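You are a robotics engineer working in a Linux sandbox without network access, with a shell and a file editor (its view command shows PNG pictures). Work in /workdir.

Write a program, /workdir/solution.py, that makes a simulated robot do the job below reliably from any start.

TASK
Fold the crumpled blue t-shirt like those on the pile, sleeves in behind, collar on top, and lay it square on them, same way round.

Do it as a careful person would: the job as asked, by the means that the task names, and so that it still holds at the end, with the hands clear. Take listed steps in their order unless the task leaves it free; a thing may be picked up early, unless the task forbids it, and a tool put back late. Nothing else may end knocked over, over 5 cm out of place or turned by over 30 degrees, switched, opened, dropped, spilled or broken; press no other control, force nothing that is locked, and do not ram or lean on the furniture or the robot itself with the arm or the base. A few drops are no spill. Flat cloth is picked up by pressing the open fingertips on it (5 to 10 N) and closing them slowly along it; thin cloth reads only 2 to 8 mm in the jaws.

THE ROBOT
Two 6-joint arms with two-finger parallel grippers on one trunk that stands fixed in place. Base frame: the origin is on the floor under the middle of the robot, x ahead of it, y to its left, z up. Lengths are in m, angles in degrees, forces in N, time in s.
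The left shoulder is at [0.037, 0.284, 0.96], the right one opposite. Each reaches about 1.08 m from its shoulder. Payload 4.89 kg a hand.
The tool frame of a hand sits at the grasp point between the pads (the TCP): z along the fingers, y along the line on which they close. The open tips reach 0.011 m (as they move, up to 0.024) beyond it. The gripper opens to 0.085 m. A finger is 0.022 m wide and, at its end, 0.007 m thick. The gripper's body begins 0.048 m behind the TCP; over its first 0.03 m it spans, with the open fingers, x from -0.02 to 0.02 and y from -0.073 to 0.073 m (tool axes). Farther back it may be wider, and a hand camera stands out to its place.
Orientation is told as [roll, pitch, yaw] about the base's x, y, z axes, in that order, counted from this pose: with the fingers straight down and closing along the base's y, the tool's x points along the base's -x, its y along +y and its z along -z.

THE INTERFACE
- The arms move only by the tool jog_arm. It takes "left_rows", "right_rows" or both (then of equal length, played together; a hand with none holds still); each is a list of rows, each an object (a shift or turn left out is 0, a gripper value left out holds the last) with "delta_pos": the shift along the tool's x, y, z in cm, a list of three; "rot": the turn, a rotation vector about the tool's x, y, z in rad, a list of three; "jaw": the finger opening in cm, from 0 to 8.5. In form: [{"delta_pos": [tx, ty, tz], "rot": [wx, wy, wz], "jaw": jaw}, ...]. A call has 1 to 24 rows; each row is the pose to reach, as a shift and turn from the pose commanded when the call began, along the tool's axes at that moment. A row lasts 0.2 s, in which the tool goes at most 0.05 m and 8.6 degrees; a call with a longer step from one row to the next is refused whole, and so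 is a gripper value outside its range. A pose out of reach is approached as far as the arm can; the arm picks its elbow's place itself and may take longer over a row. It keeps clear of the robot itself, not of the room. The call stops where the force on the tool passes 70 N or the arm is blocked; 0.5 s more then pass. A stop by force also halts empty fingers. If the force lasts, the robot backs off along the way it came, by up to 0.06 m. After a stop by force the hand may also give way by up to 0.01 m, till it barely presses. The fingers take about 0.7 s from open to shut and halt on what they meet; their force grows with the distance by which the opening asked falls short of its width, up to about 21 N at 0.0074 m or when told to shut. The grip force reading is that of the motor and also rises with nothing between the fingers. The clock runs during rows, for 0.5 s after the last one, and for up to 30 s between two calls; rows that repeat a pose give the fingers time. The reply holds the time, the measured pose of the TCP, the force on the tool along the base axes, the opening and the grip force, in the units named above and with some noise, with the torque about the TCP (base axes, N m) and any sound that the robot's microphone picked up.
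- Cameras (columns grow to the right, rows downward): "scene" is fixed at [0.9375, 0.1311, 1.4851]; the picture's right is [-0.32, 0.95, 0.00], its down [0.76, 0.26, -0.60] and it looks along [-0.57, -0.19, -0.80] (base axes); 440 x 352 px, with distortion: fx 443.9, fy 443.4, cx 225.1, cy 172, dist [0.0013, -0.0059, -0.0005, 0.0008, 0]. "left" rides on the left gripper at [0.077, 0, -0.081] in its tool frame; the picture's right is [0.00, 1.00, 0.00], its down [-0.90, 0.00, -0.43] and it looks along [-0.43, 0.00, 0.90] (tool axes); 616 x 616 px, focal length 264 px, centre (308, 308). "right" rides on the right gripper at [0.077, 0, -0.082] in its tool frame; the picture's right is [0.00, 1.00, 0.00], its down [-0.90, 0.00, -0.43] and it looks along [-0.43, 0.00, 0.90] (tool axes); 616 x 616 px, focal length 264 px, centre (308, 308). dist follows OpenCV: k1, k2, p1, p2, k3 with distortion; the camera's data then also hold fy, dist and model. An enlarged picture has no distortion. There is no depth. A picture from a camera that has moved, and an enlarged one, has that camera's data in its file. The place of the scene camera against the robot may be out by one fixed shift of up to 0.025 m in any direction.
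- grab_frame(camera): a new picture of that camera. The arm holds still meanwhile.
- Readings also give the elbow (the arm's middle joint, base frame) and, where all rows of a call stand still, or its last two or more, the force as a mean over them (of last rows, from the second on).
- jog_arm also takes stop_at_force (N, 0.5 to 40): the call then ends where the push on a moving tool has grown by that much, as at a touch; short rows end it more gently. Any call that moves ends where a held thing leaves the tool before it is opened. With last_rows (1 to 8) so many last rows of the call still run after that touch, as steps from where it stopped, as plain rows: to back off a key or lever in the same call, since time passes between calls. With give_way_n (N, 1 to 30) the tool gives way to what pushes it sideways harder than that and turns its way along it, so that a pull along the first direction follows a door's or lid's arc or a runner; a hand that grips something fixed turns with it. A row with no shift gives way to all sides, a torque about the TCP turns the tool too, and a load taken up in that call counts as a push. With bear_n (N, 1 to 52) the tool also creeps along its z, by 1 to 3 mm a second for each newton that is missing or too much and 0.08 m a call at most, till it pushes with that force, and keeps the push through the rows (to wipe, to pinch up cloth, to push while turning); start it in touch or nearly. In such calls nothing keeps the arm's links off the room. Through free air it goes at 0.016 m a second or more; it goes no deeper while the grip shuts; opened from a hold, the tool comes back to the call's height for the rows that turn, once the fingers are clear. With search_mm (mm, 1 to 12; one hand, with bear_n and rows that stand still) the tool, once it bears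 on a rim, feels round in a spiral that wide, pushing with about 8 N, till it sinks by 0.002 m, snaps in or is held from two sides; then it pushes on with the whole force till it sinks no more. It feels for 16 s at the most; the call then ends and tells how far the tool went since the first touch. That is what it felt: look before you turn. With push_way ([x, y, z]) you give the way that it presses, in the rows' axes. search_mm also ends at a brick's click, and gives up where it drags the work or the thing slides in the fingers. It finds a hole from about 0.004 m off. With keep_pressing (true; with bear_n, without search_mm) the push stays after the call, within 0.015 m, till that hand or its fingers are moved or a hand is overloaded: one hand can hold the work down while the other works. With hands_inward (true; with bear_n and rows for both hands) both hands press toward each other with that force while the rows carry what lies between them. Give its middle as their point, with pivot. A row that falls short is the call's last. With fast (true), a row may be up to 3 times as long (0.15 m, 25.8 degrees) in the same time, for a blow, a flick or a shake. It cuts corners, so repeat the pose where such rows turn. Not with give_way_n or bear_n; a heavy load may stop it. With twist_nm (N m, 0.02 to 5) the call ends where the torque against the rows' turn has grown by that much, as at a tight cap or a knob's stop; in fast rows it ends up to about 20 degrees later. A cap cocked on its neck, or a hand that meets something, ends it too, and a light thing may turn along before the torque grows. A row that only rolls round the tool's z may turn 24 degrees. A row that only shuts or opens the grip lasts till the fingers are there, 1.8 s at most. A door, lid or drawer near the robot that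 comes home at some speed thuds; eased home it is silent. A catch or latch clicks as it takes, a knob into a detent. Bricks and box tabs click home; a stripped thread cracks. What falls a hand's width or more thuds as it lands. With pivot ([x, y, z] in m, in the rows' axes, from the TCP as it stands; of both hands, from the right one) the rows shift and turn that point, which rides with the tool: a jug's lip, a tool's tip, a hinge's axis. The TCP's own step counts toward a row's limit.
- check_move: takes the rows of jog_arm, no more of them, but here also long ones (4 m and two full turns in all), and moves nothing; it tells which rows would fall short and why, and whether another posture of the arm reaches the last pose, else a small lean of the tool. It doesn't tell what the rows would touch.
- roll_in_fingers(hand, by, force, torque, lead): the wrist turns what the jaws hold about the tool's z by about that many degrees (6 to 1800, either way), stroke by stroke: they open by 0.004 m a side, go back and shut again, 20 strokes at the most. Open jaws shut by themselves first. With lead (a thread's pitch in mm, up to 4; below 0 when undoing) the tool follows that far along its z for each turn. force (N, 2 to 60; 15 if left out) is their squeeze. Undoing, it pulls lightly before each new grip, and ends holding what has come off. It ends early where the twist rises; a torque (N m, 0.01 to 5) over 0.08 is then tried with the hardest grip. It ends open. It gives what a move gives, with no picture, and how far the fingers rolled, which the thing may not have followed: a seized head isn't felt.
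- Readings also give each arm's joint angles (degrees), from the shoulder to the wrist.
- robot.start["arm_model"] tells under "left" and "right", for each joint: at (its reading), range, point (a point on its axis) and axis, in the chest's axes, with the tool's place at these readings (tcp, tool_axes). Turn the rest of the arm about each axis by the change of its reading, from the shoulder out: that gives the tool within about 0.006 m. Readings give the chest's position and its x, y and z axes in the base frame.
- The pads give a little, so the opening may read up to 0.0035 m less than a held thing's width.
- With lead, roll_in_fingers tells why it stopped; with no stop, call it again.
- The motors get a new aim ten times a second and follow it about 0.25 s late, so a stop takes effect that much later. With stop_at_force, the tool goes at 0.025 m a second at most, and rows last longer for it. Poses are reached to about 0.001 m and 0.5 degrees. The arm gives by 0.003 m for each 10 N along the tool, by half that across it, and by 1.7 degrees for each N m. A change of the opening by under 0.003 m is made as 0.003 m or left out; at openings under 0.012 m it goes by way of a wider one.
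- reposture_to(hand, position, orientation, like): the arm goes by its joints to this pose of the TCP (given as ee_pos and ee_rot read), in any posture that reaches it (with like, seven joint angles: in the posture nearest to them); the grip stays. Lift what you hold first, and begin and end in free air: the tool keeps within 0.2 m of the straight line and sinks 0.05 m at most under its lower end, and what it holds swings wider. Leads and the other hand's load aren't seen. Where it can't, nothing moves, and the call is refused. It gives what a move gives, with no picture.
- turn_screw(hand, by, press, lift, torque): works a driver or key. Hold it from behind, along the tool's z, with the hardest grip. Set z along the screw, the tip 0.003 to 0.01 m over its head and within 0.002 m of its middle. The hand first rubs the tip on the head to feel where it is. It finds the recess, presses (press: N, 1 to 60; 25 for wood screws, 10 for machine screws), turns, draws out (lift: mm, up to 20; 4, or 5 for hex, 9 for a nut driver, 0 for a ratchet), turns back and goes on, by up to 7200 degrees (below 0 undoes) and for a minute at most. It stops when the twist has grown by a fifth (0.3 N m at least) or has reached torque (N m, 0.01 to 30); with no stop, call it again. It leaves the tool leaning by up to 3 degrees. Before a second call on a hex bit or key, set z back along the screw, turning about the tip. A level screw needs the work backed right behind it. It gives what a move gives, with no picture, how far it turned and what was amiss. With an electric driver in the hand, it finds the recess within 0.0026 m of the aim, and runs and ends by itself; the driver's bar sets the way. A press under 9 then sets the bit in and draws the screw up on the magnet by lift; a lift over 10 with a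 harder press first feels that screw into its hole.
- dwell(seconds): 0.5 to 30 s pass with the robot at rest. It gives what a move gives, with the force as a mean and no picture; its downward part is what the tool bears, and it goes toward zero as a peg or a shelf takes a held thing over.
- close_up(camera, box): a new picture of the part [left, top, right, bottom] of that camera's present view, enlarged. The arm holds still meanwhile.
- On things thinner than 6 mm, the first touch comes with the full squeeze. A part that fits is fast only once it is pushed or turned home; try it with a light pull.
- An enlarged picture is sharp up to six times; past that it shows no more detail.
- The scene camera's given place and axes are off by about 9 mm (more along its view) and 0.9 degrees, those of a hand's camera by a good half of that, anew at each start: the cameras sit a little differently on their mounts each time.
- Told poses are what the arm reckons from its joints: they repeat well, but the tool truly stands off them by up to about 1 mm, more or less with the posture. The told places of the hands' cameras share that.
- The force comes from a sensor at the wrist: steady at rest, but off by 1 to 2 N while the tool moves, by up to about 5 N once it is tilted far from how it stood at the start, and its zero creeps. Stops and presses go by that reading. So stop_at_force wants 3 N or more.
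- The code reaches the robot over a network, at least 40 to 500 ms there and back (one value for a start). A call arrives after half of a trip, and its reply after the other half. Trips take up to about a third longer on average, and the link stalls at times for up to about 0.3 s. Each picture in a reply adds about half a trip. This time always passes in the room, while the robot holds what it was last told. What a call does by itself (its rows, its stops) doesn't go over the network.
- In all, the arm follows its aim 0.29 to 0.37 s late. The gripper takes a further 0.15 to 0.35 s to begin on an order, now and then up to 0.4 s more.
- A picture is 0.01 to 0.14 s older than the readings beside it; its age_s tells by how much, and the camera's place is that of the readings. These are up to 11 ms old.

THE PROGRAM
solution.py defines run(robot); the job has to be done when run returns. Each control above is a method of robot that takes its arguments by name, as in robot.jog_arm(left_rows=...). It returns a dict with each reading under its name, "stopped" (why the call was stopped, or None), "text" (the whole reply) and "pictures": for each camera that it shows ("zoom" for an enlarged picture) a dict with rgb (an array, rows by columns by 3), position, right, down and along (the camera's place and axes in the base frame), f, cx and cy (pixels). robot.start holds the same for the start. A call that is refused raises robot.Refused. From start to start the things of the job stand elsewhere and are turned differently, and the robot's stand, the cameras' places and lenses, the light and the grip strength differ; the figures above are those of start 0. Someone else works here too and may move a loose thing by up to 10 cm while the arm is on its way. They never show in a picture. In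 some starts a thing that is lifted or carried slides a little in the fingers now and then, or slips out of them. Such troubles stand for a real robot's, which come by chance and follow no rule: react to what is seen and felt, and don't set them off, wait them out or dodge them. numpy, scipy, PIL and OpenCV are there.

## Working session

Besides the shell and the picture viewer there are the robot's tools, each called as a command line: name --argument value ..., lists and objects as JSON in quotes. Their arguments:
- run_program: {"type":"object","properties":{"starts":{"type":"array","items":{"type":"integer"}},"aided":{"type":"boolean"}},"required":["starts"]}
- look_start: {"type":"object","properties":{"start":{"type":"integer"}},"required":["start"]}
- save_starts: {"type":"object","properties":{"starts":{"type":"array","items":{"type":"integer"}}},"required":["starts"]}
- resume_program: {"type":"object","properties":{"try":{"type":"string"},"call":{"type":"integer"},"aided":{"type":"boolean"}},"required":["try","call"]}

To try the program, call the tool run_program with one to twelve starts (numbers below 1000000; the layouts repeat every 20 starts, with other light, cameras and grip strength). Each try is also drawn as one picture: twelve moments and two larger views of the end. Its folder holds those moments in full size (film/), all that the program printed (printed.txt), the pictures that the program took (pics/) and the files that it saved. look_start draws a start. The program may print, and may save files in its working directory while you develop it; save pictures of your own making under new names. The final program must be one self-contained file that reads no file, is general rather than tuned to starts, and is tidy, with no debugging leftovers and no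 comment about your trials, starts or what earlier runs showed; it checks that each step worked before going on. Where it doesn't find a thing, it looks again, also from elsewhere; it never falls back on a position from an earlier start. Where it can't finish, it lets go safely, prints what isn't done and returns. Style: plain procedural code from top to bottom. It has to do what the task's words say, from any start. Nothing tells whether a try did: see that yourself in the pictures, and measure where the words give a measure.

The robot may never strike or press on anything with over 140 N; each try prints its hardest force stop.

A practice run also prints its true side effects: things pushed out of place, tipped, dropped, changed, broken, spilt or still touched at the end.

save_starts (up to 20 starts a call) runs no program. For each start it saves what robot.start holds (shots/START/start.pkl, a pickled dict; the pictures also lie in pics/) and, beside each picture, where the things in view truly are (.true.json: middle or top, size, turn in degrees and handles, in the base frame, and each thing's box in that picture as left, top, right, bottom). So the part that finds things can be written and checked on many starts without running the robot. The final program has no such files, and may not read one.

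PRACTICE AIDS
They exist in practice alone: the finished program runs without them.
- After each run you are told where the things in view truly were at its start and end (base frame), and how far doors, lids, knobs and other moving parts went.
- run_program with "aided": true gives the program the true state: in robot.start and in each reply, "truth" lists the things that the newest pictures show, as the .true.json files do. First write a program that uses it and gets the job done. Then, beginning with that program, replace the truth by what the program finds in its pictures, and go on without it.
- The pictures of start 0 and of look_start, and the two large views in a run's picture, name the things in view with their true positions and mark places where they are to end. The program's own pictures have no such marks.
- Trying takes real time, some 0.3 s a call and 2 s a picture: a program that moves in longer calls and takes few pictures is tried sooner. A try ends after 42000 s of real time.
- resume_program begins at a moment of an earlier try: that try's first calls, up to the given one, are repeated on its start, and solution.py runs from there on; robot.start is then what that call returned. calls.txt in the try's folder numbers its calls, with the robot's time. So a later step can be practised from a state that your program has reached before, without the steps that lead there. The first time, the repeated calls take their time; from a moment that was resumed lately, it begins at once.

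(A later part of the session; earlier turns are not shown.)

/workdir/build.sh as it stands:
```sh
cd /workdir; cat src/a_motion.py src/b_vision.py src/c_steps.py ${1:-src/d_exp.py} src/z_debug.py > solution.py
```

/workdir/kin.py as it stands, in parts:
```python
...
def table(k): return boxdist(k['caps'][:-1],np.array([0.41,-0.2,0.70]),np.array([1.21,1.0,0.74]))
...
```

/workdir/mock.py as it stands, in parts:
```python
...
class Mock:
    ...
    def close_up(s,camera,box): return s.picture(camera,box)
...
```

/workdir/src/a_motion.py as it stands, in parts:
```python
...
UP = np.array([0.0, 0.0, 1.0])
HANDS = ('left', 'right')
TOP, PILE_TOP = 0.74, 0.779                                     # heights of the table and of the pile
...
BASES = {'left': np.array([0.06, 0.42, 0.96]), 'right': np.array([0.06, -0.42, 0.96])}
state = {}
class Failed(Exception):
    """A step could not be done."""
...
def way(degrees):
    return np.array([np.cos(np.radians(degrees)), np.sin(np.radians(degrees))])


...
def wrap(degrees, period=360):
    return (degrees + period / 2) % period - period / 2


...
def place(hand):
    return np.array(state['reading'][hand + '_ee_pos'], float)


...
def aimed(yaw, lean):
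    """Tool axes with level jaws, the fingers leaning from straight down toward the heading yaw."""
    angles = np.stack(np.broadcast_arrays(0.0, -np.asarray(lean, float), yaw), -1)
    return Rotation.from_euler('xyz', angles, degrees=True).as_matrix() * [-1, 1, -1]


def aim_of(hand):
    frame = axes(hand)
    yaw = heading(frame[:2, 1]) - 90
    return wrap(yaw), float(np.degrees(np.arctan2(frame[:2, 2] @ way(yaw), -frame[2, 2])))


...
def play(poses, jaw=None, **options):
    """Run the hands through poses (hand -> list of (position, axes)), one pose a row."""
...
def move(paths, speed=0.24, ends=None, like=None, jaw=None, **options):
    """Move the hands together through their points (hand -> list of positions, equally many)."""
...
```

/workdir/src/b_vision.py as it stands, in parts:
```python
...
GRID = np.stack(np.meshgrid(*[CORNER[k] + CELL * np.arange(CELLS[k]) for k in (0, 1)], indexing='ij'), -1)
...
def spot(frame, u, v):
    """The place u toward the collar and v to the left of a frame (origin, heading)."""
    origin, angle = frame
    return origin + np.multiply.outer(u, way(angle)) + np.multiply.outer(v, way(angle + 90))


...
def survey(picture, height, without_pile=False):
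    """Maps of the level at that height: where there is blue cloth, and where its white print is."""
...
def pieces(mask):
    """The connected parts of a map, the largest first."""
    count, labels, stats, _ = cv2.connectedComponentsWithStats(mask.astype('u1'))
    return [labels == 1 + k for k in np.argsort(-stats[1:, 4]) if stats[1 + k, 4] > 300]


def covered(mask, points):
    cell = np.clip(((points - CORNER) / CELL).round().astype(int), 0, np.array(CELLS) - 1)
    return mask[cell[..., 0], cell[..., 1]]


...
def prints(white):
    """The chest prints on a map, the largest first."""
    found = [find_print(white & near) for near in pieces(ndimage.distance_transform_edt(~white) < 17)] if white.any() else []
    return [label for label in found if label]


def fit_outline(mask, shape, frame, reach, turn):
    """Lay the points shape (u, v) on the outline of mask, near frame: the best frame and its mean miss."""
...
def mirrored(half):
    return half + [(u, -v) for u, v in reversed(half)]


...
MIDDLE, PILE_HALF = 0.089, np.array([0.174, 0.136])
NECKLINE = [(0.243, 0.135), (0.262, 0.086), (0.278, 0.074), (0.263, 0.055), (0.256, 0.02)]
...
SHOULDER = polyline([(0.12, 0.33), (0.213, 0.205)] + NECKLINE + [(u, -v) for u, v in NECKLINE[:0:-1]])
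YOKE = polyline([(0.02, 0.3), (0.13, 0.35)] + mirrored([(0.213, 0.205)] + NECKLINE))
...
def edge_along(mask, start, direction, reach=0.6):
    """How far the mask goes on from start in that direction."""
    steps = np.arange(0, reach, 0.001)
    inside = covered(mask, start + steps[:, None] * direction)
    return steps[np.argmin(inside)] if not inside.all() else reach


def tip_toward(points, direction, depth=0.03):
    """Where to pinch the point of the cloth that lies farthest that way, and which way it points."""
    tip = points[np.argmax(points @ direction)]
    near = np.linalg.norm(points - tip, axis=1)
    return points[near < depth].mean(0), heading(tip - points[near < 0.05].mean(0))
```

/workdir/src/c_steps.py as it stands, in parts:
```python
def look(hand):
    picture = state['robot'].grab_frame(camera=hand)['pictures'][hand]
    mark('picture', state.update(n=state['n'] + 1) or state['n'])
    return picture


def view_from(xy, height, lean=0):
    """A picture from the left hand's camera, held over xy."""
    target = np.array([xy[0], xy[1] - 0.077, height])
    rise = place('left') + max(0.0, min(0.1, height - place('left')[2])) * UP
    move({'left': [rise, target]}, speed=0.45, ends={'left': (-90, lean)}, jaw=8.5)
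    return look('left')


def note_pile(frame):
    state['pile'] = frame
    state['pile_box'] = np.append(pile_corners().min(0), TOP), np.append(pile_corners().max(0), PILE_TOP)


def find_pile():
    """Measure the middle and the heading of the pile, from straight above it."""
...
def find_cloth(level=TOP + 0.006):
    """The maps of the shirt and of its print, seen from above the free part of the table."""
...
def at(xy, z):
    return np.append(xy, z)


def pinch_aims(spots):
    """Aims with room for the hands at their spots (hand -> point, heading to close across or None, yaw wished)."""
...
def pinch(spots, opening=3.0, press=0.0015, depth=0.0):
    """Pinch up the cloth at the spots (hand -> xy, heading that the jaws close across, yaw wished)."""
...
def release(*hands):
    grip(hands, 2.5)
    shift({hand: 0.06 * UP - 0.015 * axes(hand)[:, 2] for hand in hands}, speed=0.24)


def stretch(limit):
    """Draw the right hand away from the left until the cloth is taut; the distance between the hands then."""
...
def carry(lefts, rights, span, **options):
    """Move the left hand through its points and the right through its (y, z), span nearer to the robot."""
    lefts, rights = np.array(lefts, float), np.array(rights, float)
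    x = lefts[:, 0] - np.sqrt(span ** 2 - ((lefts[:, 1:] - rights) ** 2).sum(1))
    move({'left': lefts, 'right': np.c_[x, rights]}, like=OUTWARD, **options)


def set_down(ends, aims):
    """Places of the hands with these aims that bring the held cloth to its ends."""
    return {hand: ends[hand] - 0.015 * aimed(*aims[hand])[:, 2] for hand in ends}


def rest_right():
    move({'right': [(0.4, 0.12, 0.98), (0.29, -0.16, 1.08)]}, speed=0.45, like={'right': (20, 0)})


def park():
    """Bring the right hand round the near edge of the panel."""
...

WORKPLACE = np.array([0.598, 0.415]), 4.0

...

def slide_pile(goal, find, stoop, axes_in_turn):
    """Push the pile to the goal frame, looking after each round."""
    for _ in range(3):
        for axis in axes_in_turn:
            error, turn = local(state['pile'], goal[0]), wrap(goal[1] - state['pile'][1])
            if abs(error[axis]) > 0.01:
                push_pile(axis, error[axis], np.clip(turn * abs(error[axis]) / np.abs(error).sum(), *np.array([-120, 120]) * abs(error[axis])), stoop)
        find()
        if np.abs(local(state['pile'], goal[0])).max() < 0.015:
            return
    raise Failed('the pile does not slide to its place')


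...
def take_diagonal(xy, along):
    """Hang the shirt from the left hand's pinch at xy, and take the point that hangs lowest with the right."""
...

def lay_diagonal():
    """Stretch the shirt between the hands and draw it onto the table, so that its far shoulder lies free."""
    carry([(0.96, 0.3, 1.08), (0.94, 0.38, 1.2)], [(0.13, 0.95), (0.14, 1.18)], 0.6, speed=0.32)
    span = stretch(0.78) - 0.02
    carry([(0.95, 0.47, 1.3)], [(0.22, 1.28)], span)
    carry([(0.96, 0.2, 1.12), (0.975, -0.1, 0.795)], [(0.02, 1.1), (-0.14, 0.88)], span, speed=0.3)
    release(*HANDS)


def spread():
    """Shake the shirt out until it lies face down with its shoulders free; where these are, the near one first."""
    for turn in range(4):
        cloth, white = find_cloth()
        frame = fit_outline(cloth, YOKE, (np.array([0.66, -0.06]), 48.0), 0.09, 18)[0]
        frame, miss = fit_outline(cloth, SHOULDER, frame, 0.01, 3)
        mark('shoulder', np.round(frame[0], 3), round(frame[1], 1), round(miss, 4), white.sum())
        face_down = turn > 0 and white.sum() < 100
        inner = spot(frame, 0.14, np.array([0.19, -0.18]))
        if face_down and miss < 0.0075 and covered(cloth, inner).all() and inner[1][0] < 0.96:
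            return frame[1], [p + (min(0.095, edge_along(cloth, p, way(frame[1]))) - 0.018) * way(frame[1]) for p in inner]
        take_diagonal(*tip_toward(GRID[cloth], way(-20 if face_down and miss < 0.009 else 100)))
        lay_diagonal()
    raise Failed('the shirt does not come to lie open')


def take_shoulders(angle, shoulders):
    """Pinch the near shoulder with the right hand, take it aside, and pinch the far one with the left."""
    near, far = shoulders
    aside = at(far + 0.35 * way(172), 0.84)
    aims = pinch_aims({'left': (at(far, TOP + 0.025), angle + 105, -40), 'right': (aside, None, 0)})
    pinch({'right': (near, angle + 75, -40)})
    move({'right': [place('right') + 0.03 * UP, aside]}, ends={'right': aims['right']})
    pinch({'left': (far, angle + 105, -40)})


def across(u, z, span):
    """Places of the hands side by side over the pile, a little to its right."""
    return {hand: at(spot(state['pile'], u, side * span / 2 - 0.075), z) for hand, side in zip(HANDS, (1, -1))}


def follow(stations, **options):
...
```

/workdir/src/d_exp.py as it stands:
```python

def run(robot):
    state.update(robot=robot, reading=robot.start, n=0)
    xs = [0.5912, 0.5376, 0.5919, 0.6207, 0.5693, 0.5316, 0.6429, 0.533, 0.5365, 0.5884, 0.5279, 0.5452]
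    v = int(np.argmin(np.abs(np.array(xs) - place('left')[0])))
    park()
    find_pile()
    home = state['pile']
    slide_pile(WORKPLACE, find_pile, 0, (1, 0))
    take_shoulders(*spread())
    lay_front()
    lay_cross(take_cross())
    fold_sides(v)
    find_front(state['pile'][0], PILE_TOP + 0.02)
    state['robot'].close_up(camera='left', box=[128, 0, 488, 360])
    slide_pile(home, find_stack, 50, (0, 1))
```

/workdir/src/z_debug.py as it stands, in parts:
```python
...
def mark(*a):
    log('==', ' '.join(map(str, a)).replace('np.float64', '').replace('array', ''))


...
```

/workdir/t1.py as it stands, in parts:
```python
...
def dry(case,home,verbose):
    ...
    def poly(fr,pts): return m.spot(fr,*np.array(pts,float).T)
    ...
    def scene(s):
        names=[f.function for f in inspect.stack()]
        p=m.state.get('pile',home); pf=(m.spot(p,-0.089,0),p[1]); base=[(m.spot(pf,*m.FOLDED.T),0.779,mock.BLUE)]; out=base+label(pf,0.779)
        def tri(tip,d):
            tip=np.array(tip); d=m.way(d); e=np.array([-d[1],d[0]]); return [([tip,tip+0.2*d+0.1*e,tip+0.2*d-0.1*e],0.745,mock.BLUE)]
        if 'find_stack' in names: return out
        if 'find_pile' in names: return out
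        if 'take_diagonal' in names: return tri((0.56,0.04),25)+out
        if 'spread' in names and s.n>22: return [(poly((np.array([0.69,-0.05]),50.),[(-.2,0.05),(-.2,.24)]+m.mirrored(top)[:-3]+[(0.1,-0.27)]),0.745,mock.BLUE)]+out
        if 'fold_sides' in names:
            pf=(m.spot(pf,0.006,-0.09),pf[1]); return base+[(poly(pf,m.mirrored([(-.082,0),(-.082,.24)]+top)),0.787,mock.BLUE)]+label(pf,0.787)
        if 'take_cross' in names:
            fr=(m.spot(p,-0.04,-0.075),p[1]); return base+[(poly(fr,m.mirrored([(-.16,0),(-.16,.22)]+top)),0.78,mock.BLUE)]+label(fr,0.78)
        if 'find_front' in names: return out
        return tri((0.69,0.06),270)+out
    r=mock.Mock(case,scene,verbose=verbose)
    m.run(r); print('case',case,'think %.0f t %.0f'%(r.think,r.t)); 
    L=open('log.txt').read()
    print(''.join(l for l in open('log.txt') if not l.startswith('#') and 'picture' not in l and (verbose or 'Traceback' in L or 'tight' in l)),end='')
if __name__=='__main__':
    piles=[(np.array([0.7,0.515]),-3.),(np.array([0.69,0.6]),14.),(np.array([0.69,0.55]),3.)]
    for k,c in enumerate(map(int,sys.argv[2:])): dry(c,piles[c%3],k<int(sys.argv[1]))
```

View /workdir/v/a.jpg

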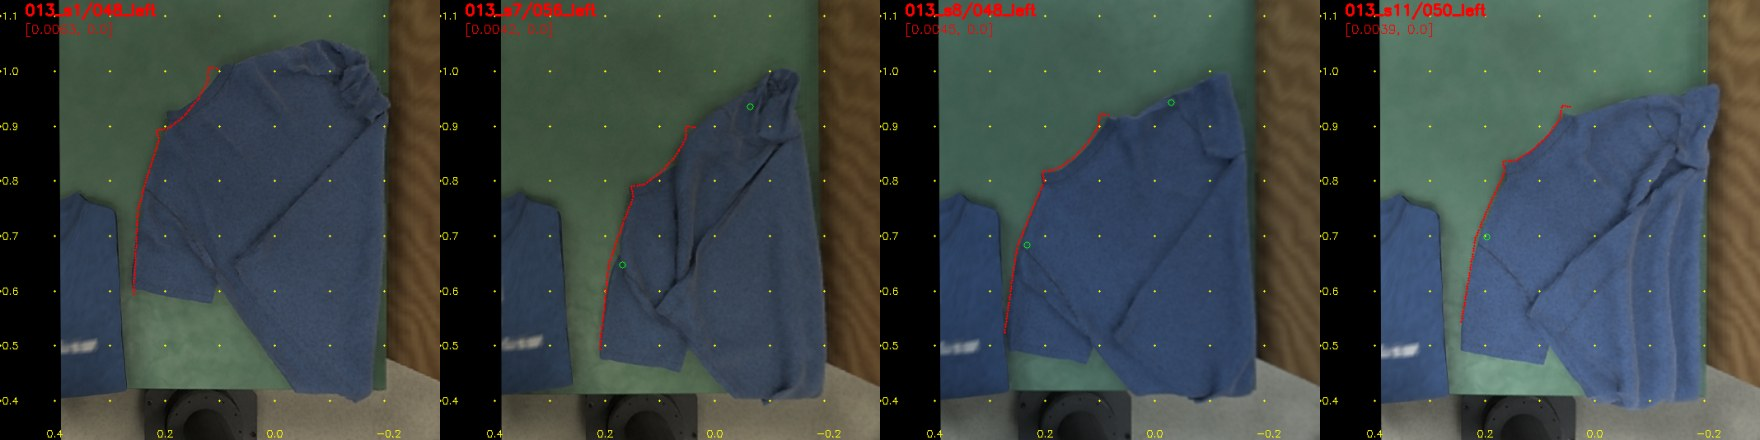

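```bash
cd /workdir && python3 - <<'E'
s=open('src/c_steps.py').read()
head=s[:s.index("def lay_diagonal():")]
head=head.replace("WORKPLACE = np.array([0.598, 0.415]), 4.0","WORKPLACE = np.array([0.598, 0.41]), 2.0")
head=head.replace('''def set_down(ends, aims):
    """Places of the hands with these aims that bring the held cloth to its ends."""
    return {hand: ends[hand] - 0.015 * aimed(*aims[hand])[:, 2] for hand in ends}
''','''def set_down(ends, aims):
    """Places of the hands with these aims that bring the shut fingertips to their ends."""
    return {hand: ends[hand] - 0.0235 * aimed(*aims[hand])[:, 2] for hand in ends}
''')
head=head.replace('''def slide_pile(goal, find, stoop, axes_in_turn):
    """Push the pile to the goal frame, looking after each round."""''','''def slide_pile(goal, find, stoop, axes_in_turn, near_enough):
    """Push the pile to the goal frame, looking after each round."""''').replace("goal[0])).max() < 0.015:","goal[0])).max() < near_enough:")
head=head.replace("if abs(error[axis]) > 0.01:","if abs(error[axis]) > 0.7 * near_enough:")
tail='''def lay_diagonal():
    """Stretch the shirt between the hands and draw it onto the table, so that its far shoulder lies free."""
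    carry([(0.96, 0.3, 1.08), (0.94, 0.38, 1.2)], [(0.13, 0.95), (0.14, 1.18)], 0.6, speed=0.32)
    span = stretch(0.78) - 0.02
    far = 0.975 - 0.7 * max(0, 0.73 - span)
    carry([(0.92, 0.58, 1.3)], [(0.26, 1.28)], span)
    carry([(far - 0.015, 0.29, 1.1), (far, -0.07, 0.795)], [(0.08, 1.08), (-0.11, 0.88)], span, speed=0.3)
    release(*HANDS)


def spread():
    """Shake the shirt out until it lies face down with its shoulders free; where these are, the near one first."""
    for turn in range(4):
        cloth, white = find_cloth()
        frame = fit_outline(cloth, YOKE, (np.array([0.675, -0.02]), 48.0), 0.08, 10)[0]
        frame, miss = fit_outline(cloth, SHOULDER, frame, 0.01, 3)
        mark('shoulder', np.round(frame[0], 3), round(frame[1], 1), round(miss, 4), white.sum())
        face_down = turn > 0 and white.sum() < 100
        inner = spot(frame, 0.14, np.array([0.19, -0.18]))
        if face_down and miss < 0.0075 and covered(cloth, inner).all() and inner[1][0] < 0.96:
            return frame[1], [p + (min(0.095, edge_along(cloth, p, way(frame[1]))) - 0.016) * way(frame[1]) for p in inner]
        points = GRID[cloth & (np.linalg.norm(GRID - BASES['left'][:2], axis=-1) < 1.04) & (GRID[..., 1] > -0.14)]
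        take_diagonal(*tip_toward(points, way(-20 if face_down and miss < 0.009 else 100)))
        lay_diagonal()
    raise Failed('the shirt does not come to lie open')


def take_shoulders(angle, shoulders):
    """Pinch the near shoulder with the right hand, take it aside, and pinch the far one with the left."""
    near, far = shoulders
    aside = at(far + 0.35 * way(172), 0.86)
    aims = pinch_aims({'left': (at(far, TOP + 0.025), angle + 105, -40), 'right': (aside, None, 0)})
    pinch({'right': (near, angle + 75, -40)})
    move({'right': [place('right') + 0.03 * UP, aside]}, ends={'right': aims['right']})
    pinch({'left': (far, angle + 105, -40)})


def across(x, z, span):
    """Places of the hands side by side over the free part of the table."""
    return {hand: np.array([x, 0.275 + side * span / 2, z]) for hand, side in zip(HANDS, (1, -1))}


def follow(stations, **options):
    move({hand: [station[hand] for station in stations] for hand in HANDS}, **options)


def lay_front(yaw, slack):
    """Hang the shirt by its shoulders before the table and draw it over the edge, face up."""
    like = {'left': (yaw, 0), 'right': (60, 30)}
    turn = [{'left': (0.88, 0.05, 1.08), 'right': (0.57, 0.09, 1.08)}, {'left': (0.8, 0.3, 1.38), 'right': (0.55, 0.1, 1.38)}]
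    follow(turn + [across(0.48, 1.39, 0.33), across(0.35, 1.3, 0.33)], speed=0.3, like=like)
    span = stretch(0.45) - 0.01
    follow([across(0.355, 1.09, span - slack), across(0.55, 0.89, span - slack), across(0.70, 0.81, span - slack), across(0.735, 0.785, span)], like=like)
    release(*HANDS)
    rest_right()


def find_front(over, level, without_pile=True):
    """The map of the cloth and the shirt's print, seen from above."""
    cloth, white = survey(view_from(over, level + 0.48), level, without_pile)
    labels = [label for label in prints(white) if label['width'] > 0.08]
    if not labels:
        raise Failed('the print does not show')
    label = labels[0]
    mark('front', np.round(label['frame'][0], 3), label['frame'][1], {k: round(label[k], 3) for k in ('width', 'height', 'skew')})
    if abs(label['frame'][1]) > 30:
        raise Failed('the shirt lies askew')
    return cloth, label


CROSS, FOLD = -0.074, 0.134


def brush(cloth, frame):
    """Sweep a shoulder that has turned over onto the chest back out."""
    swept = False
    for v in (0.1, -0.1):
        short = 0.256 - 0.12 - edge_along(cloth, spot(frame, 0.12, v), way(frame[1]))
        mark('short', round(short, 3))
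        if short > 0.018:
            aim = frame[1] - 90, 0
            start = at(spot(frame, 0.256 - 2 * short - 0.03, v), TOP + 0.0235 + 0.005)
            move({'left': [start + 0.08 * UP, start + 0.02 * UP]}, speed=0.45, ends={'left': aim}, like={'left': aim}, jaw=0)
            end = at(spot(frame, 0.28, v), start[2])
            path = [start, *np.linspace(start, end, 8)[1:], end + 0.04 * UP]
            play({'left': [(p, aimed(*aim)) for p in path]})
            swept = True
    return swept


def tuck(frame, side, goal, stations, rise, **options):
    """Lift the shirt along its fold line on that side (1 left, -1 right) and lay it down at goal, the side under it."""
    yaws = {'left': 180, 'right': 0}
    pinch({hand: (spot(frame, u, side * FOLD), frame[1], yaws[hand]) for hand, u in stations.items()}, **options)
    taken = {hand: aim_of(hand) for hand in HANDS}

    def tips(inward, height):
        return {hand: at(spot(goal, u + 0.004 * (hand == 'left'), side * (FOLD - inward)), TOP + height) for hand, u in stations.items()}

    high, low = [pinch_aims({hand: (p + 0.0235 * UP, goal[1], taken[hand][0]) for hand, p in t.items()}) for t in (tips(rise + 0.02, rise), tips(0, 0.008))]
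    follow([set_down(tips(rise + 0.02, rise), high)], speed=0.2, ends=high, like=taken)
    look('scene')
    follow([set_down(tips(0.03, 0.022), low), set_down(tips(0, 0.009), low)], speed=0.14, ends=low, like=taken)
    release(*HANDS)
    rest_right()


def take_cross(cloth, frame, u, across_edge, **options):
    """Take both ends of the cross fold; where they are, counted from the middle between the side edges."""
    sides = {hand: side * (0.08 + min(0.15, edge_along(cloth, spot(frame, u + 0.015, side * 0.08), way(frame[1] + 90 * side))) - (0.012 if across_edge else 0.018))
             for hand, side in zip(HANDS, (1, -1))}
    mark('sides', np.round(list(sides.values()), 3))
    yaws = {'left': 0, 'right': 0} if across_edge else {'left': -90, 'right': -90 if spot(frame, u, sides['right'])[1] < 0.04 else 70}
    pinch({hand: (spot(frame, u, v), frame[1] + 90 * (not across_edge), yaws[hand]) for hand, v in sides.items()}, **options)
    return sides['left'] - sides['right']


def lay_cross(span, goal, level, near):
    """Hang the shirt by its cross fold and lay it down at goal, over its own lower part."""
    taken = {hand: aim_of(hand) for hand in HANDS}

    def places(u, z, slack=0.0):
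        return {hand: at(spot(goal, near - PILE_HALF[0] + u, side * (span / 2 - slack)), level + z) for hand, side in zip(HANDS, (1, -1))}

    lifted = {hand: place(hand) + (0.1, 0, 0.2) for hand in HANDS}
    hung = places(0.2, 0.41, 0.01)
    follow([lifted, {hand: (lifted[hand] + hung[hand]) / 2 + 0.08 * UP for hand in HANDS}, hung], like=taken)
    span = stretch(span + 0.04) - 0.01
    aims = pinch_aims({hand: (p, taken[hand][0], taken[hand][0]) for hand, p in places(0, 0.04).items()})
    look('scene')
    follow([places(0.365, 0.39), places(0.365, 0.345), places(0.06, 0.055), set_down(places(0.0, 0.012), aims)], speed=0.18, ends=aims, like=taken)
    release(*HANDS)
    rest_right()


def find_stack():
    """Measure the middle and the heading of the pile with the shirt on it."""
    stack = pieces(survey(view_from(state['pile'][0], 1.25), PILE_TOP + 0.005)[0])
    if not stack:
        raise Failed('the pile is not to be found')
    middle, _, angle = cv2.minAreaRect(GRID[stack[0]].astype('f4'))
    note_pile((np.array(middle), state['pile'][1] + wrap(angle - state['pile'][1], 90)))
    mark('stack', np.round(middle, 3), round(state['pile'][1], 1))
'''
open('src/c_steps.py','w').write(head+tail)
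open('src/d_exp.py','w').write('''

def run(robot):
    state.update(robot=robot, reading=robot.start, n=0)
    xs = [0.5912, 0.5376, 0.5919, 0.6207, 0.5693, 0.5316, 0.6429, 0.533, 0.5365, 0.5884, 0.5279, 0.5452]
    v = int(np.argmin(np.abs(np.array(xs) - place('left')[0])))
    early = v % 3 == 2
    k = v // 3
    park()
    find_pile()
    home = state['pile']
    slide_pile((np.array([0.69, 0.75]), WORKPLACE[1]), find_pile, 0, (1,), 0.06)
    take_shoulders(*spread())
    lay_front((100, 140)[v % 2], (0.0, 0.035)[v // 6])
    level = TOP + 0.005
    cloth, label = find_front((0.58, 0.27), level)
    if early:
        lay_cross(take_cross(cloth, label['frame'], CROSS, False), (np.array([0.61, 0.28]), 0.0), TOP, 0.008)
        cloth, label = find_front((0.58, 0.27), level)
    elif brush(cloth, label['frame']):
        cloth, label = find_front((0.58, 0.27), level)
    for side in (-1, 1):
        frame = label['frame']
        near = CROSS + 0.018 if early else (0.44 - spot(frame, 0, side * FOLD)[0]) / way(frame[1])[0]
        goal = frame if side > 0 else (np.array([0.52 if early else np.clip(frame[0][0], 0.53, 0.56), 0.11]), 1.0)
        near = max(near, (0.435 - spot(goal, 0, side * FOLD)[0]))
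        options = dict(opening=(4, 5, 6, 7)[k], press=(0.003, 0.005)[k % 2], depth=0.008) if early else {}
        tuck(frame, side, goal, {'left': 0.19 if early else 0.2, 'right': near}, (0.14, 0.18)[k % 2], **options)
        cloth, label = find_front((0.58, 0.13), level + 0.004)
    slide_pile(WORKPLACE, find_pile, 0, (1, 0), 0.02)
    cloth, label = find_front((0.56, 0.13), level + 0.004)
    frame = label['frame']
    across_edge = v % 3 == 1
    u = 0.012 - edge_along(cloth, frame[0], way(frame[1] + 180)) if early else CROSS
    span = take_cross(cloth, frame, u, across_edge, opening=(3.5, 5)[k // 2], press=0.003, depth=0.01)
    lay_cross(span, state['pile'], PILE_TOP + 0.004 * early, 0.018 if across_edge else 0.014 if early else 0.008)
    find_front(state['pile'][0], PILE_TOP + 0.01, False)
    state['robot'].close_up(camera='left', box=[128, 0, 488, 360])
    slide_pile(home, find_stack, 50, (0, 1), 0.03)
''')
t=open('t1.py').read()
a=t.index("        if 'find_stack' in names"); b=t.index("        return tri((0.69,0.06),270)+out")
t=t[:a]+'''        if 'find_stack' in names: return out
        if 'find_pile' in names: return out
        if 'take_diagonal' in names: return tri((0.52,0.06),25)+out
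        if 'spread' in names and s.n>16: return [(poly((np.array([0.68,-0.03]),48.),[(-.2,0.05),(-.2,.24)]+m.mirrored(top)[:-3]+[(0.1,-0.27)]),0.745,mock.BLUE)]+out
        if 'find_front' in names:
            import sys
            f=sys._getframe()
            while f.f_code.co_name!='find_front': f=f.f_back
            if not f.f_locals['without_pile']: return out
            s.k=getattr(s,'k',0)+1; early=case%3==2
            if f.f_locals['over'][1]>0.2:
                if early and s.k==2: fr=(np.array([0.515,0.28]),1.); sh=m.mirrored([(-.08,0),(-.08,.235)]+top)
                else: fr=(np.array([0.55,0.28]),4.); sh=m.mirrored([(-.14,0),(-.14,.235)]+top[:4]+([(0.22,0.05)] if case%2 else top[4:]))
            else: fr=(np.array([0.52 if early else 0.55,0.11]),1.); sh=m.mirrored([(-.08 if early else -.14,0),(-.08 if early else -.14,.138),(.24,.138)]+m.NECKLINE[1:])
            return out+[(poly(fr,sh),0.745,mock.BLUE)]+label(fr,0.745)
'''+t[b:]
open('t1.py','w').write(t)
E
sh build.sh && time python3 -W ignore t1.py 1 1
```

```text
1 t=1 2 r[ 0.7  -0.38  1.06](0,0) 
2 t=4 10 r[ 0.32 -0.38  1.06](0,0) 
3 t=6 4 r[ 0.28 -0.2   1.1 ](20,0) 
4 t=8 7 l[0.72 0.47 1.22](-90,0) 
6 t=11 5 l[0.7  0.42 0.82](-76,0) 
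7 t=15 19 l[0.65 0.57 0.83](-86,0) 
8 t=17 5 l[0.67 0.67 1.22](-90,0) 
10 t=20 7 l[0.68 0.16 1.28](-90,11) 
12 t=22 7 l[0.69 0.04 0.78](-80,0) 
13 t=25 5 l[0.69 0.04 0.76](-80,0) 
14 t=27 6 l[0.69 0.04 0.75](-80,0) 
15 t=30 1 l[0.69 0.04 0.75](-80,0) 
16 t=32 1 l[0.69 0.04 0.77](-80,0) 
17 t=35 13 l[0.52 0.18 1.56](-70,50) r[ 0.3  -0.22  1.12](20,0) 
18 t=39 15 l[0.97 0.27 1.02](-70,40) r[0.42 0.1  1.1 ](30,15) 
20 t=42 6 r[0.53 0.07 0.78](10,20) 
21 t=45 5 r[0.53 0.07 0.76](10,20) 
22 t=47 6 r[0.53 0.07 0.76](10,20) 
23 t=49 1 r[0.53 0.07 0.76](10,20) 
24 t=51 1 r[0.53 0.07 0.78](10,20) 
25 t=54 8 l[0.94 0.38 1.2 ](-30,40) r[0.39 0.14 1.18](50,40) 
26 t=57 6 r[0.29 0.1  1.18](50,40) 
27 t=58 5 l[0.92 0.58 1.3 ](-30,50) r[0.31 0.26 1.28](50,40) 
28 t=62 14 l[ 0.95 -0.07  0.79](-30,30) r[ 0.26 -0.11  0.88](50,10) 
29 t=64 1 l[ 0.95 -0.07  0.79](-30,30) r[ 0.26 -0.11  0.88](50,10) 
30 t=66 2 l[ 0.94 -0.07  0.87](-30,30) r[ 0.26 -0.11  0.95](50,10) 
31 t=68 8 l[0.68 0.16 1.28](-90,11) 
33 t=72 12 r[0.67 0.26 0.78](-40,20) 
34 t=75 5 r[0.67 0.26 0.76](-40,20) 
35 t=77 6 r[0.67 0.26 0.76](-40,20) 
36 t=79 1 r[0.67 0.26 0.76](-40,20) 
37 t=81 1 r[0.67 0.26 0.78](-40,20) 
38 t=85 12 r[0.61 0.06 0.86](0,70) 
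39 t=87 9 l[0.95 0.02 0.78](-40,30) 
40 t=90 5 l[0.95 0.02 0.76](-40,30) 
41 t=92 6 l[0.95 0.02 0.76](-40,30) 
42 t=94 1 l[0.95 0.02 0.76](-40,30) 
43 t=97 1 l[0.95 0.02 0.78](-40,30) 
44 t=100 13 l[0.83 0.21 1.27](50,40) r[0.56 0.1  1.27](24,66) 
45 t=104 13 l[0.35 0.44 1.3 ](130,10) r[0.35 0.11 1.3 ](60,30) BAD {'right panel': (0.012, 0)}
46 t=106 4 r[0.35 0.04 1.3 ](60,30) 
47 t=111 18 l[0.73 0.47 0.79](140,0) r[0.73 0.08 0.78](-20,50) 
48 t=113 1 l[0.73 0.47 0.79](140,0) r[0.73 0.08 0.78](-20,50) 
49 t=114 2 l[0.73 0.47 0.86](140,0) r[0.72 0.08 0.85](-20,50) 
50 t=117 9 r[ 0.29 -0.16  1.08](20,0) 
51 t=121 17 l[0.58 0.19 1.23](-90,0) 
53 t=124 6 l[0.7  0.39 0.79](-86,0) 
54 t=127 9 l[0.82 0.4  0.81](-86,0) 
55 t=128 4 l[0.71 0.19 0.79](-86,0) 
56 t=131 9 l[0.84 0.2  0.81](-86,0) 
57 t=133 6 l[0.58 0.19 1.23](-90,0) 
59 t=136 10 l[0.76 0.16 0.78](-170,0) r[0.44 0.14 0.78](0,0) 
60 t=139 5 l[0.76 0.16 0.76](-170,0) 
61 t=142 5 r[0.44 0.14 0.76](0,0) 
62 t=144 6 l[0.76 0.16 0.75](-170,0) r[0.44 0.14 0.75](0,0) 
63 t=146 1 l[0.76 0.16 0.75](-170,0) r[0.44 0.14 0.75](0,0) 
64 t=148 1 l[0.76 0.16 0.77](-170,0) r[0.44 0.14 0.77](0,0) 
65 t=150 4 l[0.75 0.14 0.9 ](-170,0) r[0.43 0.13 0.9 ](0,0) 
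67 t=153 10 l[ 0.76 -0.02  0.77](-180,0) r[ 0.43 -0.03  0.77](0,20) 
68 t=156 1 l[ 0.76 -0.02  0.77](-180,0) r[ 0.43 -0.03  0.77](0,20) 
69 t=157 2 l[ 0.76 -0.02  0.85](-180,0) r[ 0.42 -0.03  0.85](0,20) 
70 t=160 9 r[ 0.29 -0.16  1.08](30,10) 
71 t=162 7 l[0.58 0.05 1.23](-90,0) 
73 t=166 12 l[0.75 0.25 0.78](-160,0) r[0.44 0.24 0.78](0,0) 
74 t=168 5 l[0.75 0.25 0.76](-160,0) 
75 t=171 5 r[0.44 0.24 0.76](0,0) 
76 t=173 6 l[0.75 0.25 0.75](-160,0) r[0.44 0.24 0.75](0,0) 
77 t=176 1 l[0.75 0.25 0.75](-160,0) r[0.44 0.24 0.75](0,0) 
78 t=178 1 l[0.75 0.25 0.77](-160,0) r[0.44 0.24 0.77](0,0) 
79 t=180 6 l[0.75 0.09 0.9 ](-170,0) r[0.44 0.08 0.9 ](0,0) 
81 t=183 8 l[0.75 0.25 0.77](-160,0) r[0.44 0.24 0.77](0,0) 
82 t=185 1 l[0.75 0.25 0.77](-160,0) r[0.44 0.24 0.77](0,0) 
83 t=187 2 l[0.75 0.25 0.85](-160,0) r[0.44 0.24 0.85](0,0) 
84 t=189 6 r[ 0.29 -0.16  1.08](20,0) 
85 t=191 7 l[0.58 0.05 1.23](-90,0) 
87 t=194 11 l[0.66 0.92 0.82](-86,0) 
88 t=199 16 l[0.67 0.73 0.76](-87,0) 
89 t=202 15 l[0.68 0.59 0.83](-88,0) 
90 t=205 8 l[0.9  0.42 0.82](3,0) 
91 t=209 16 l[0.81 0.42 0.83](2,0) 
92 t=211 7 l[0.6  0.34 1.22](-90,0) 
94 t=213 4 l[0.56 0.05 1.23](-90,0) 
96 t=217 10 l[0.47 0.24 0.82](0,0) r[ 0.46 -0.02  0.79](0,40) 
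97 t=222 17 l[0.47 0.24 0.76](0,0) 
98 t=225 8 r[ 0.46 -0.02  0.75](0,40) 
99 t=227 6 l[0.47 0.24 0.75](0,0) r[ 0.46 -0.02  0.75](0,40) 
100 t=230 1 l[0.47 0.24 0.75](0,0) r[ 0.46 -0.02  0.75](0,40) 
101 t=232 1 l[0.47 0.24 0.77](0,0) r[ 0.46 -0.02  0.77](0,40) 
102 t=236 15 l[0.64 0.53 1.19](0,0) r[0.65 0.3  1.19](10,50) 
103 t=238 2 r[0.65 0.27 1.19](10,50) 
105 t=244 22 l[0.44 0.54 0.81](0,0) r[0.45 0.28 0.81](0,0) 
106 t=246 1 l[0.44 0.54 0.81](0,0) r[0.45 0.28 0.81](0,0) 
107 t=247 2 l[0.44 0.54 0.89](0,0) r[0.45 0.28 0.89](0,0) 
108 t=249 6 r[ 0.29 -0.16  1.08](20,0) 
109 t=252 7 l[0.6  0.34 1.27](-90,0) 
112 t=255 10 l[0.39 0.39 0.82](2,0) 
113 t=259 16 l[0.49 0.38 0.83](6,0) 
114 t=262 9 l[0.74 0.25 0.82](-84,-40) 
115 t=267 21 l[0.72 0.43 0.83](-77,-40) 
116 t=269 7 l[0.67 0.52 1.25](-90,0) 
case 1 think 10 t 270
== pile [(([0.691, 0.601]), (13.9), (0.002))]
== push 1 0.145 -9.6 [284.   0.] 0.029
== pile [(([0.67 , 0.745]), (4.4), (0.002))]
== shoulder [ 0.573 -0.122] 32.4 0.02 0
== pinch left [0.692 0.039] ((-80.0), (0.0)) z -0.0080
== grip ('left', 0.003, 20, 0)
== held ('left', 0.003, 20)
== pinch right [0.542 0.071] ((10.0), (20.0)) z -0.0080
== grip ('right', 0.003, 20, 0)
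== held ('right', 0.003, 20)
== span 0.708 None None
== shoulder [ 0.675 -0.024] 46.4 0.0034 0
== pinch right [0.675 0.252] ((-40.0), (20.0)) z -0.0079
== grip ('right', 0.003, 20, 0)
== held ('right', 0.003, 20)
== pinch left [0.954 0.008] ((-40.0), (30.0)) z -0.0081
== grip ('left', 0.003, 20, 0)
== held ('left', 0.003, 20)
== span 0.399 None None
== front [0.55  0.279] 4.0 {'width': (0.186), 'height': (0.123), 'skew': (0.0)}
== short 0.034
== short 0.036
== front [0.549 0.279] 4.0 {'width': (0.186), 'height': (0.123), 'skew': (0.0)}
== pinch left [0.758 0.159] ((-170.0), (0.0)) z -0.0080
== pinch right [0.442 0.137] ((0.0), (0.0)) z -0.0081
== grip ('left', 0.003, 20, 0) ('right', 0.003, 20, 0)
== held ('left', 0.003, 20) ('right', 0.003, 20)
== front [0.55 0.11] 1.5 {'width': (0.184), 'height': (0.122), 'skew': (-0.001)}
== pinch left [0.746 0.249] ((-160.0), (0.0)) z -0.0080
== pinch right [0.44  0.241] ((0.0), (0.0)) z -0.0082
== grip ('left', 0.003, 20, 0) ('right', 0.003, 20, 0)
== held ('left', 0.003, 20) ('right', 0.003, 20)
== front [0.55 0.11] 0.5 {'width': (0.184), 'height': (0.122), 'skew': (0.001)}
== push 1 -0.329 -1.8 [274.   0.] 0.034
== push 0 -0.092 -0.5 [363.   0.] 0.029
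== pile [(([0.599, 0.415]), (1.8), (0.002))]
== front [0.549 0.11 ] 1.0 {'width': (0.184), 'height': (0.123), 'skew': (-0.0)}
== sides [ 0.127 -0.124]
== pinch left [0.473 0.236] ((0.0), (0.0)) z -0.0070
== pinch right [ 0.477 -0.015] ((0.0), (40.0)) z -0.0101
== grip ('left', 0.003, 20, 0) ('right', 0.003, 20, 0)
== held ('left', 0.003, 20) ('right', 0.003, 20)
== span 0.261 None None
== front [0.512 0.412] 1.5 {'width': (0.181), 'height': (0.121), 'skew': (0.001)}
== push 0 0.098 4.2 [2. 0.] 0.028
== push 1 0.179 7.3 [276. -40.] 0.015
== stack [0.669 0.6  ] 13.5
real	0m11.956s
user	0m12.813s
sys	0m0.336s
```

```bash
cd /workdir && python3 - <<'E'
s=open('src/c_steps.py').read()
s=s.replace("""    yaws = {'left': 180, 'right': 0}
    pinch({hand: (spot(frame, u, side * FOLD), frame[1], yaws[hand]) for hand, u in stations.items()}, **options)""","""    pinch({hand: (spot(frame, u, side * FOLD), frame[1], 0) for hand, u in stations.items()}, **options)""")
open('src/c_steps.py','w').write(s)
E
sh build.sh && python3 -W ignore t1.py 1 2 | sed -n '50,135p' | grep -v '^=='; python3 -W ignore t1.py 0 0 1 3 4 5 6 9 11 | grep -E 'BAD|case|tight|Error|Failed'
```

```text
56 t=132 1 l[0.46 0.49 0.75](-90,0) r[0.49 0.07 0.76](90,-10) 
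57 t=135 1 l[0.46 0.49 0.77](-90,0) r[0.49 0.07 0.78](90,-10) 
58 t=138 10 l[0.64 0.48 1.15](-90,0) r[0.64 0.08 1.15](120,-30) 
59 t=140 2 r[0.64 0.05 1.15](120,-40) 
61 t=145 21 l[0.44 0.49 0.78](-90,0) r[0.44 0.07 0.78](90,0) 
62 t=148 1 l[0.44 0.49 0.78](-90,0) r[0.44 0.07 0.78](90,0) 
63 t=149 2 l[0.44 0.49 0.85](-90,0) r[0.44 0.07 0.85](90,0) 
64 t=151 8 r[ 0.29 -0.16  1.08](30,0) 
65 t=153 6 l[0.58 0.19 1.23](-90,0) 
67 t=157 11 l[0.71 0.15 0.78](0,0) r[0.46 0.14 0.78](0,0) 
68 t=160 7 l[0.71 0.15 0.76](0,0) 
69 t=163 7 r[0.46 0.14 0.76](0,0) 
70 t=165 6 l[0.71 0.15 0.75](0,0) r[0.46 0.14 0.75](0,0) 
71 t=168 1 l[0.71 0.15 0.75](0,0) r[0.46 0.14 0.75](0,0) 
72 t=170 1 l[0.71 0.15 0.77](0,0) r[0.46 0.14 0.77](0,0) 
73 t=172 6 l[0.71 0.14 0.9 ](0,0) r[0.46 0.14 0.9 ](0,0) 
75 t=175 10 l[ 0.72 -0.02  0.77](0,0) r[ 0.45 -0.02  0.77](0,30) 
76 t=178 1 l[ 0.72 -0.02  0.77](0,0) r[ 0.45 -0.02  0.77](0,30) 
77 t=179 2 l[ 0.72 -0.02  0.85](0,0) r[ 0.45 -0.02  0.84](0,30) 
78 t=182 9 r[ 0.29 -0.16  1.08](30,10) 
79 t=184 7 l[0.58 0.05 1.23](-90,0) 
81 t=188 12 l[0.71 0.25 0.78](0,0) r[0.46 0.24 0.78](0,0) 
82 t=191 7 l[0.71 0.25 0.76](0,0) 
83 t=194 7 r[0.46 0.24 0.76](0,0) 
84 t=196 6 l[0.71 0.25 0.75](0,0) r[0.46 0.24 0.75](0,0) 
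85 t=198 1 l[0.71 0.25 0.75](0,0) r[0.46 0.24 0.75](0,0) 
86 t=200 1 l[0.71 0.25 0.77](0,0) r[0.46 0.24 0.77](0,0) 
87 t=203 7 l[0.71 0.09 0.9 ](0,0) r[0.46 0.08 0.9 ](0,0) 
89 t=206 9 l[0.71 0.25 0.77](0,0) r[0.46 0.24 0.77](0,0) 
90 t=208 1 l[0.71 0.25 0.77](0,0) r[0.46 0.24 0.77](0,0) 
91 t=209 2 l[0.71 0.25 0.85](0,0) r[0.46 0.24 0.85](0,0) 
92 t=212 6 r[ 0.29 -0.16  1.08](20,0) 
93 t=214 7 l[0.58 0.05 1.23](-90,0) 
95 t=218 12 l[0.68 0.93 0.82](-88,0) 
96 t=222 16 l[0.68 0.74 0.76](-88,0) 
97 t=226 16 l[0.69 0.59 0.83](-88,0) 
98 t=228 8 l[0.91 0.42 0.82](2,0) 
99 t=232 16 l[0.81 0.42 0.83](2,0) 
100 t=235 7 l[0.6  0.33 1.22](-90,0) 
102 t=237 4 l[0.56 0.05 1.23](-90,0) 
104 t=241 14 l[0.45 0.24 0.83](-90,10) r[ 0.46 -0.    0.79](-90,20) BAD {'arms': (0.008, 7)}
105 t=246 17 l[0.45 0.24 0.76](-90,10) 
106 t=249 8 r[ 0.46 -0.    0.76](-90,20) 
107 t=251 6 l[0.45 0.24 0.76](-90,10) r[ 0.46 -0.    0.75](-90,20) 
108 t=254 1 l[0.45 0.24 0.76](-90,10) r[ 0.46 -0.    0.75](-90,20) 
109 t=256 1 l[0.45 0.24 0.78](-90,10) r[ 0.46 -0.    0.77](-90,20) 
110 t=261 19 l[0.64 0.52 1.19](-90,10) r[0.64 0.3  1.19](0,60) 
111 t=263 2 r[0.64 0.27 1.19](0,60) 
113 t=267 13 l[0.67 0.53 1.01](-90,10) r[0.68 0.29 1.01](-15,55) 
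114 t=270 13 l[0.44 0.53 0.82](-90,0) r[0.44 0.28 0.82](-90,0) 
115 t=272 1 l[0.44 0.53 0.82](-90,0) r[0.44 0.28 0.82](-90,0) 
116 t=274 2 l[0.44 0.53 0.89](-90,0) r[0.44 0.28 0.89](-90,0) 
117 t=277 10 r[ 0.29 -0.16  1.08](10,0) 
118 t=279 6 l[0.6  0.33 1.27](-90,0) 
121 t=282 10 l[0.39 0.4  0.82](2,0) 
122 t=287 16 l[0.48 0.4  0.83](2,0) 
123 t=289 10 l[0.71 0.24 0.82](-88,-40) 
124 t=294 19 l[0.7  0.38 0.83](-87,-40) 
125 t=296 7 l[0.69 0.47 1.25](-90,0) 
case 2 think 10 t 297
1 t=2 3 r[ 0.32 -0.23  1.06](0,0) BAD {'right panel': (0.003, 0)}
44 t=101 24 l[0.35 0.44 1.3 ](90,10) r[0.35 0.11 1.3 ](60,30) BAD {'right panel': (0.008, 12)}
89 t=203 14 l[0.47 0.23 0.83](-90,10) r[ 0.48 -0.    0.79](-80,20) BAD {'arms': (0.008, 7)}
case 0 think 8 t 258
45 t=104 13 l[0.35 0.44 1.3 ](130,10) r[0.35 0.11 1.3 ](60,30) BAD {'right panel': (0.012, 0)}
case 1 think 9 t 270
45 t=103 13 l[0.35 0.44 1.3 ](130,10) r[0.35 0.11 1.3 ](60,30) BAD {'right panel': (0.013, 0)}
96 t=219 14 l[0.47 0.23 0.83](-90,10) r[ 0.48 -0.    0.79](-80,20) BAD {'arms': (0.008, 7)}
case 3 think 9 t 274
43 t=100 24 l[0.35 0.44 1.3 ](90,10) r[0.35 0.11 1.3 ](60,30) BAD {'right panel': (0.008, 12)}
case 4 think 10 t 256
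44 t=103 13 l[0.35 0.44 1.3 ](130,10) r[0.35 0.11 1.3 ](60,30) BAD {'right panel': (0.013, 0)}
104 t=244 14 l[0.45 0.24 0.83](-90,10) r[ 0.46 -0.    0.79](-90,20) BAD {'arms': (0.009, 7)}
case 5 think 10 t 300
45 t=103 24 l[0.35 0.44 1.3 ](90,10) r[0.35 0.11 1.3 ](60,30) BAD {'right panel': (0.008, 12)}
90 t=205 14 l[0.47 0.23 0.83](-90,10) r[ 0.48 -0.    0.79](-80,20) BAD {'arms': (0.008, 7)}
case 6 think 8 t 260
46 t=106 13 l[0.35 0.44 1.3 ](130,10) r[0.35 0.11 1.3 ](60,30) BAD {'right panel': (0.013, 0)}
97 t=222 14 l[0.47 0.23 0.83](-90,10) r[ 0.48 -0.    0.79](-80,20) BAD {'arms': (0.008, 7)}
case 9 think 10 t 277
45 t=104 13 l[0.35 0.44 1.3 ](130,10) r[0.35 0.11 1.3 ](60,30) BAD {'right panel': (0.013, 0)}
105 t=245 14 l[0.45 0.24 0.83](-90,10) r[ 0.46 -0.    0.79](-90,20) BAD {'arms': (0.009, 7)}
case 11 think 12 t 301
```

```bash
cd /workdir && python3 - <<'E'
s=open('src/c_steps.py').read()
s=s.replace("turn = [{'left': (0.88, 0.05, 1.08), 'right': (0.57, 0.09, 1.08)}, {'left': (0.8, 0.3, 1.38), 'right': (0.55, 0.1, 1.38)}]","turn = [{'left': (0.88, 0.09, 1.08), 'right': (0.57, 0.13, 1.08)}, {'left': (0.79, 0.34, 1.38), 'right': (0.54, 0.14, 1.38)}]")
open('src/c_steps.py','w').write(s)
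E
sh build.sh && python3 -W ignore t1.py 0 0 1 7 8 10 | grep -E 'BAD|case|tight|Error|Failed'
```

```text
1 t=2 3 r[ 0.32 -0.23  1.06](0,0) BAD {'right panel': (0.003, 0)}
89 t=203 14 l[0.47 0.23 0.83](-90,10) r[ 0.48 -0.    0.79](-80,20) BAD {'arms': (0.008, 7)}
case 0 think 11 t 258
case 1 think 11 t 270
case 7 think 10 t 269
1 t=2 3 r[ 0.67 -0.38  1.11](0,0) BAD {'right panel': (-0.001, 0)}
104 t=242 14 l[0.45 0.24 0.83](-90,10) r[ 0.46 -0.    0.79](-90,20) BAD {'arms': (0.008, 7)}
case 8 think 11 t 298
1 t=2 3 r[ 0.32 -0.22  1.05](0,0) BAD {'right panel': (-0.0, 0)}
case 10 think 11 t 255
```

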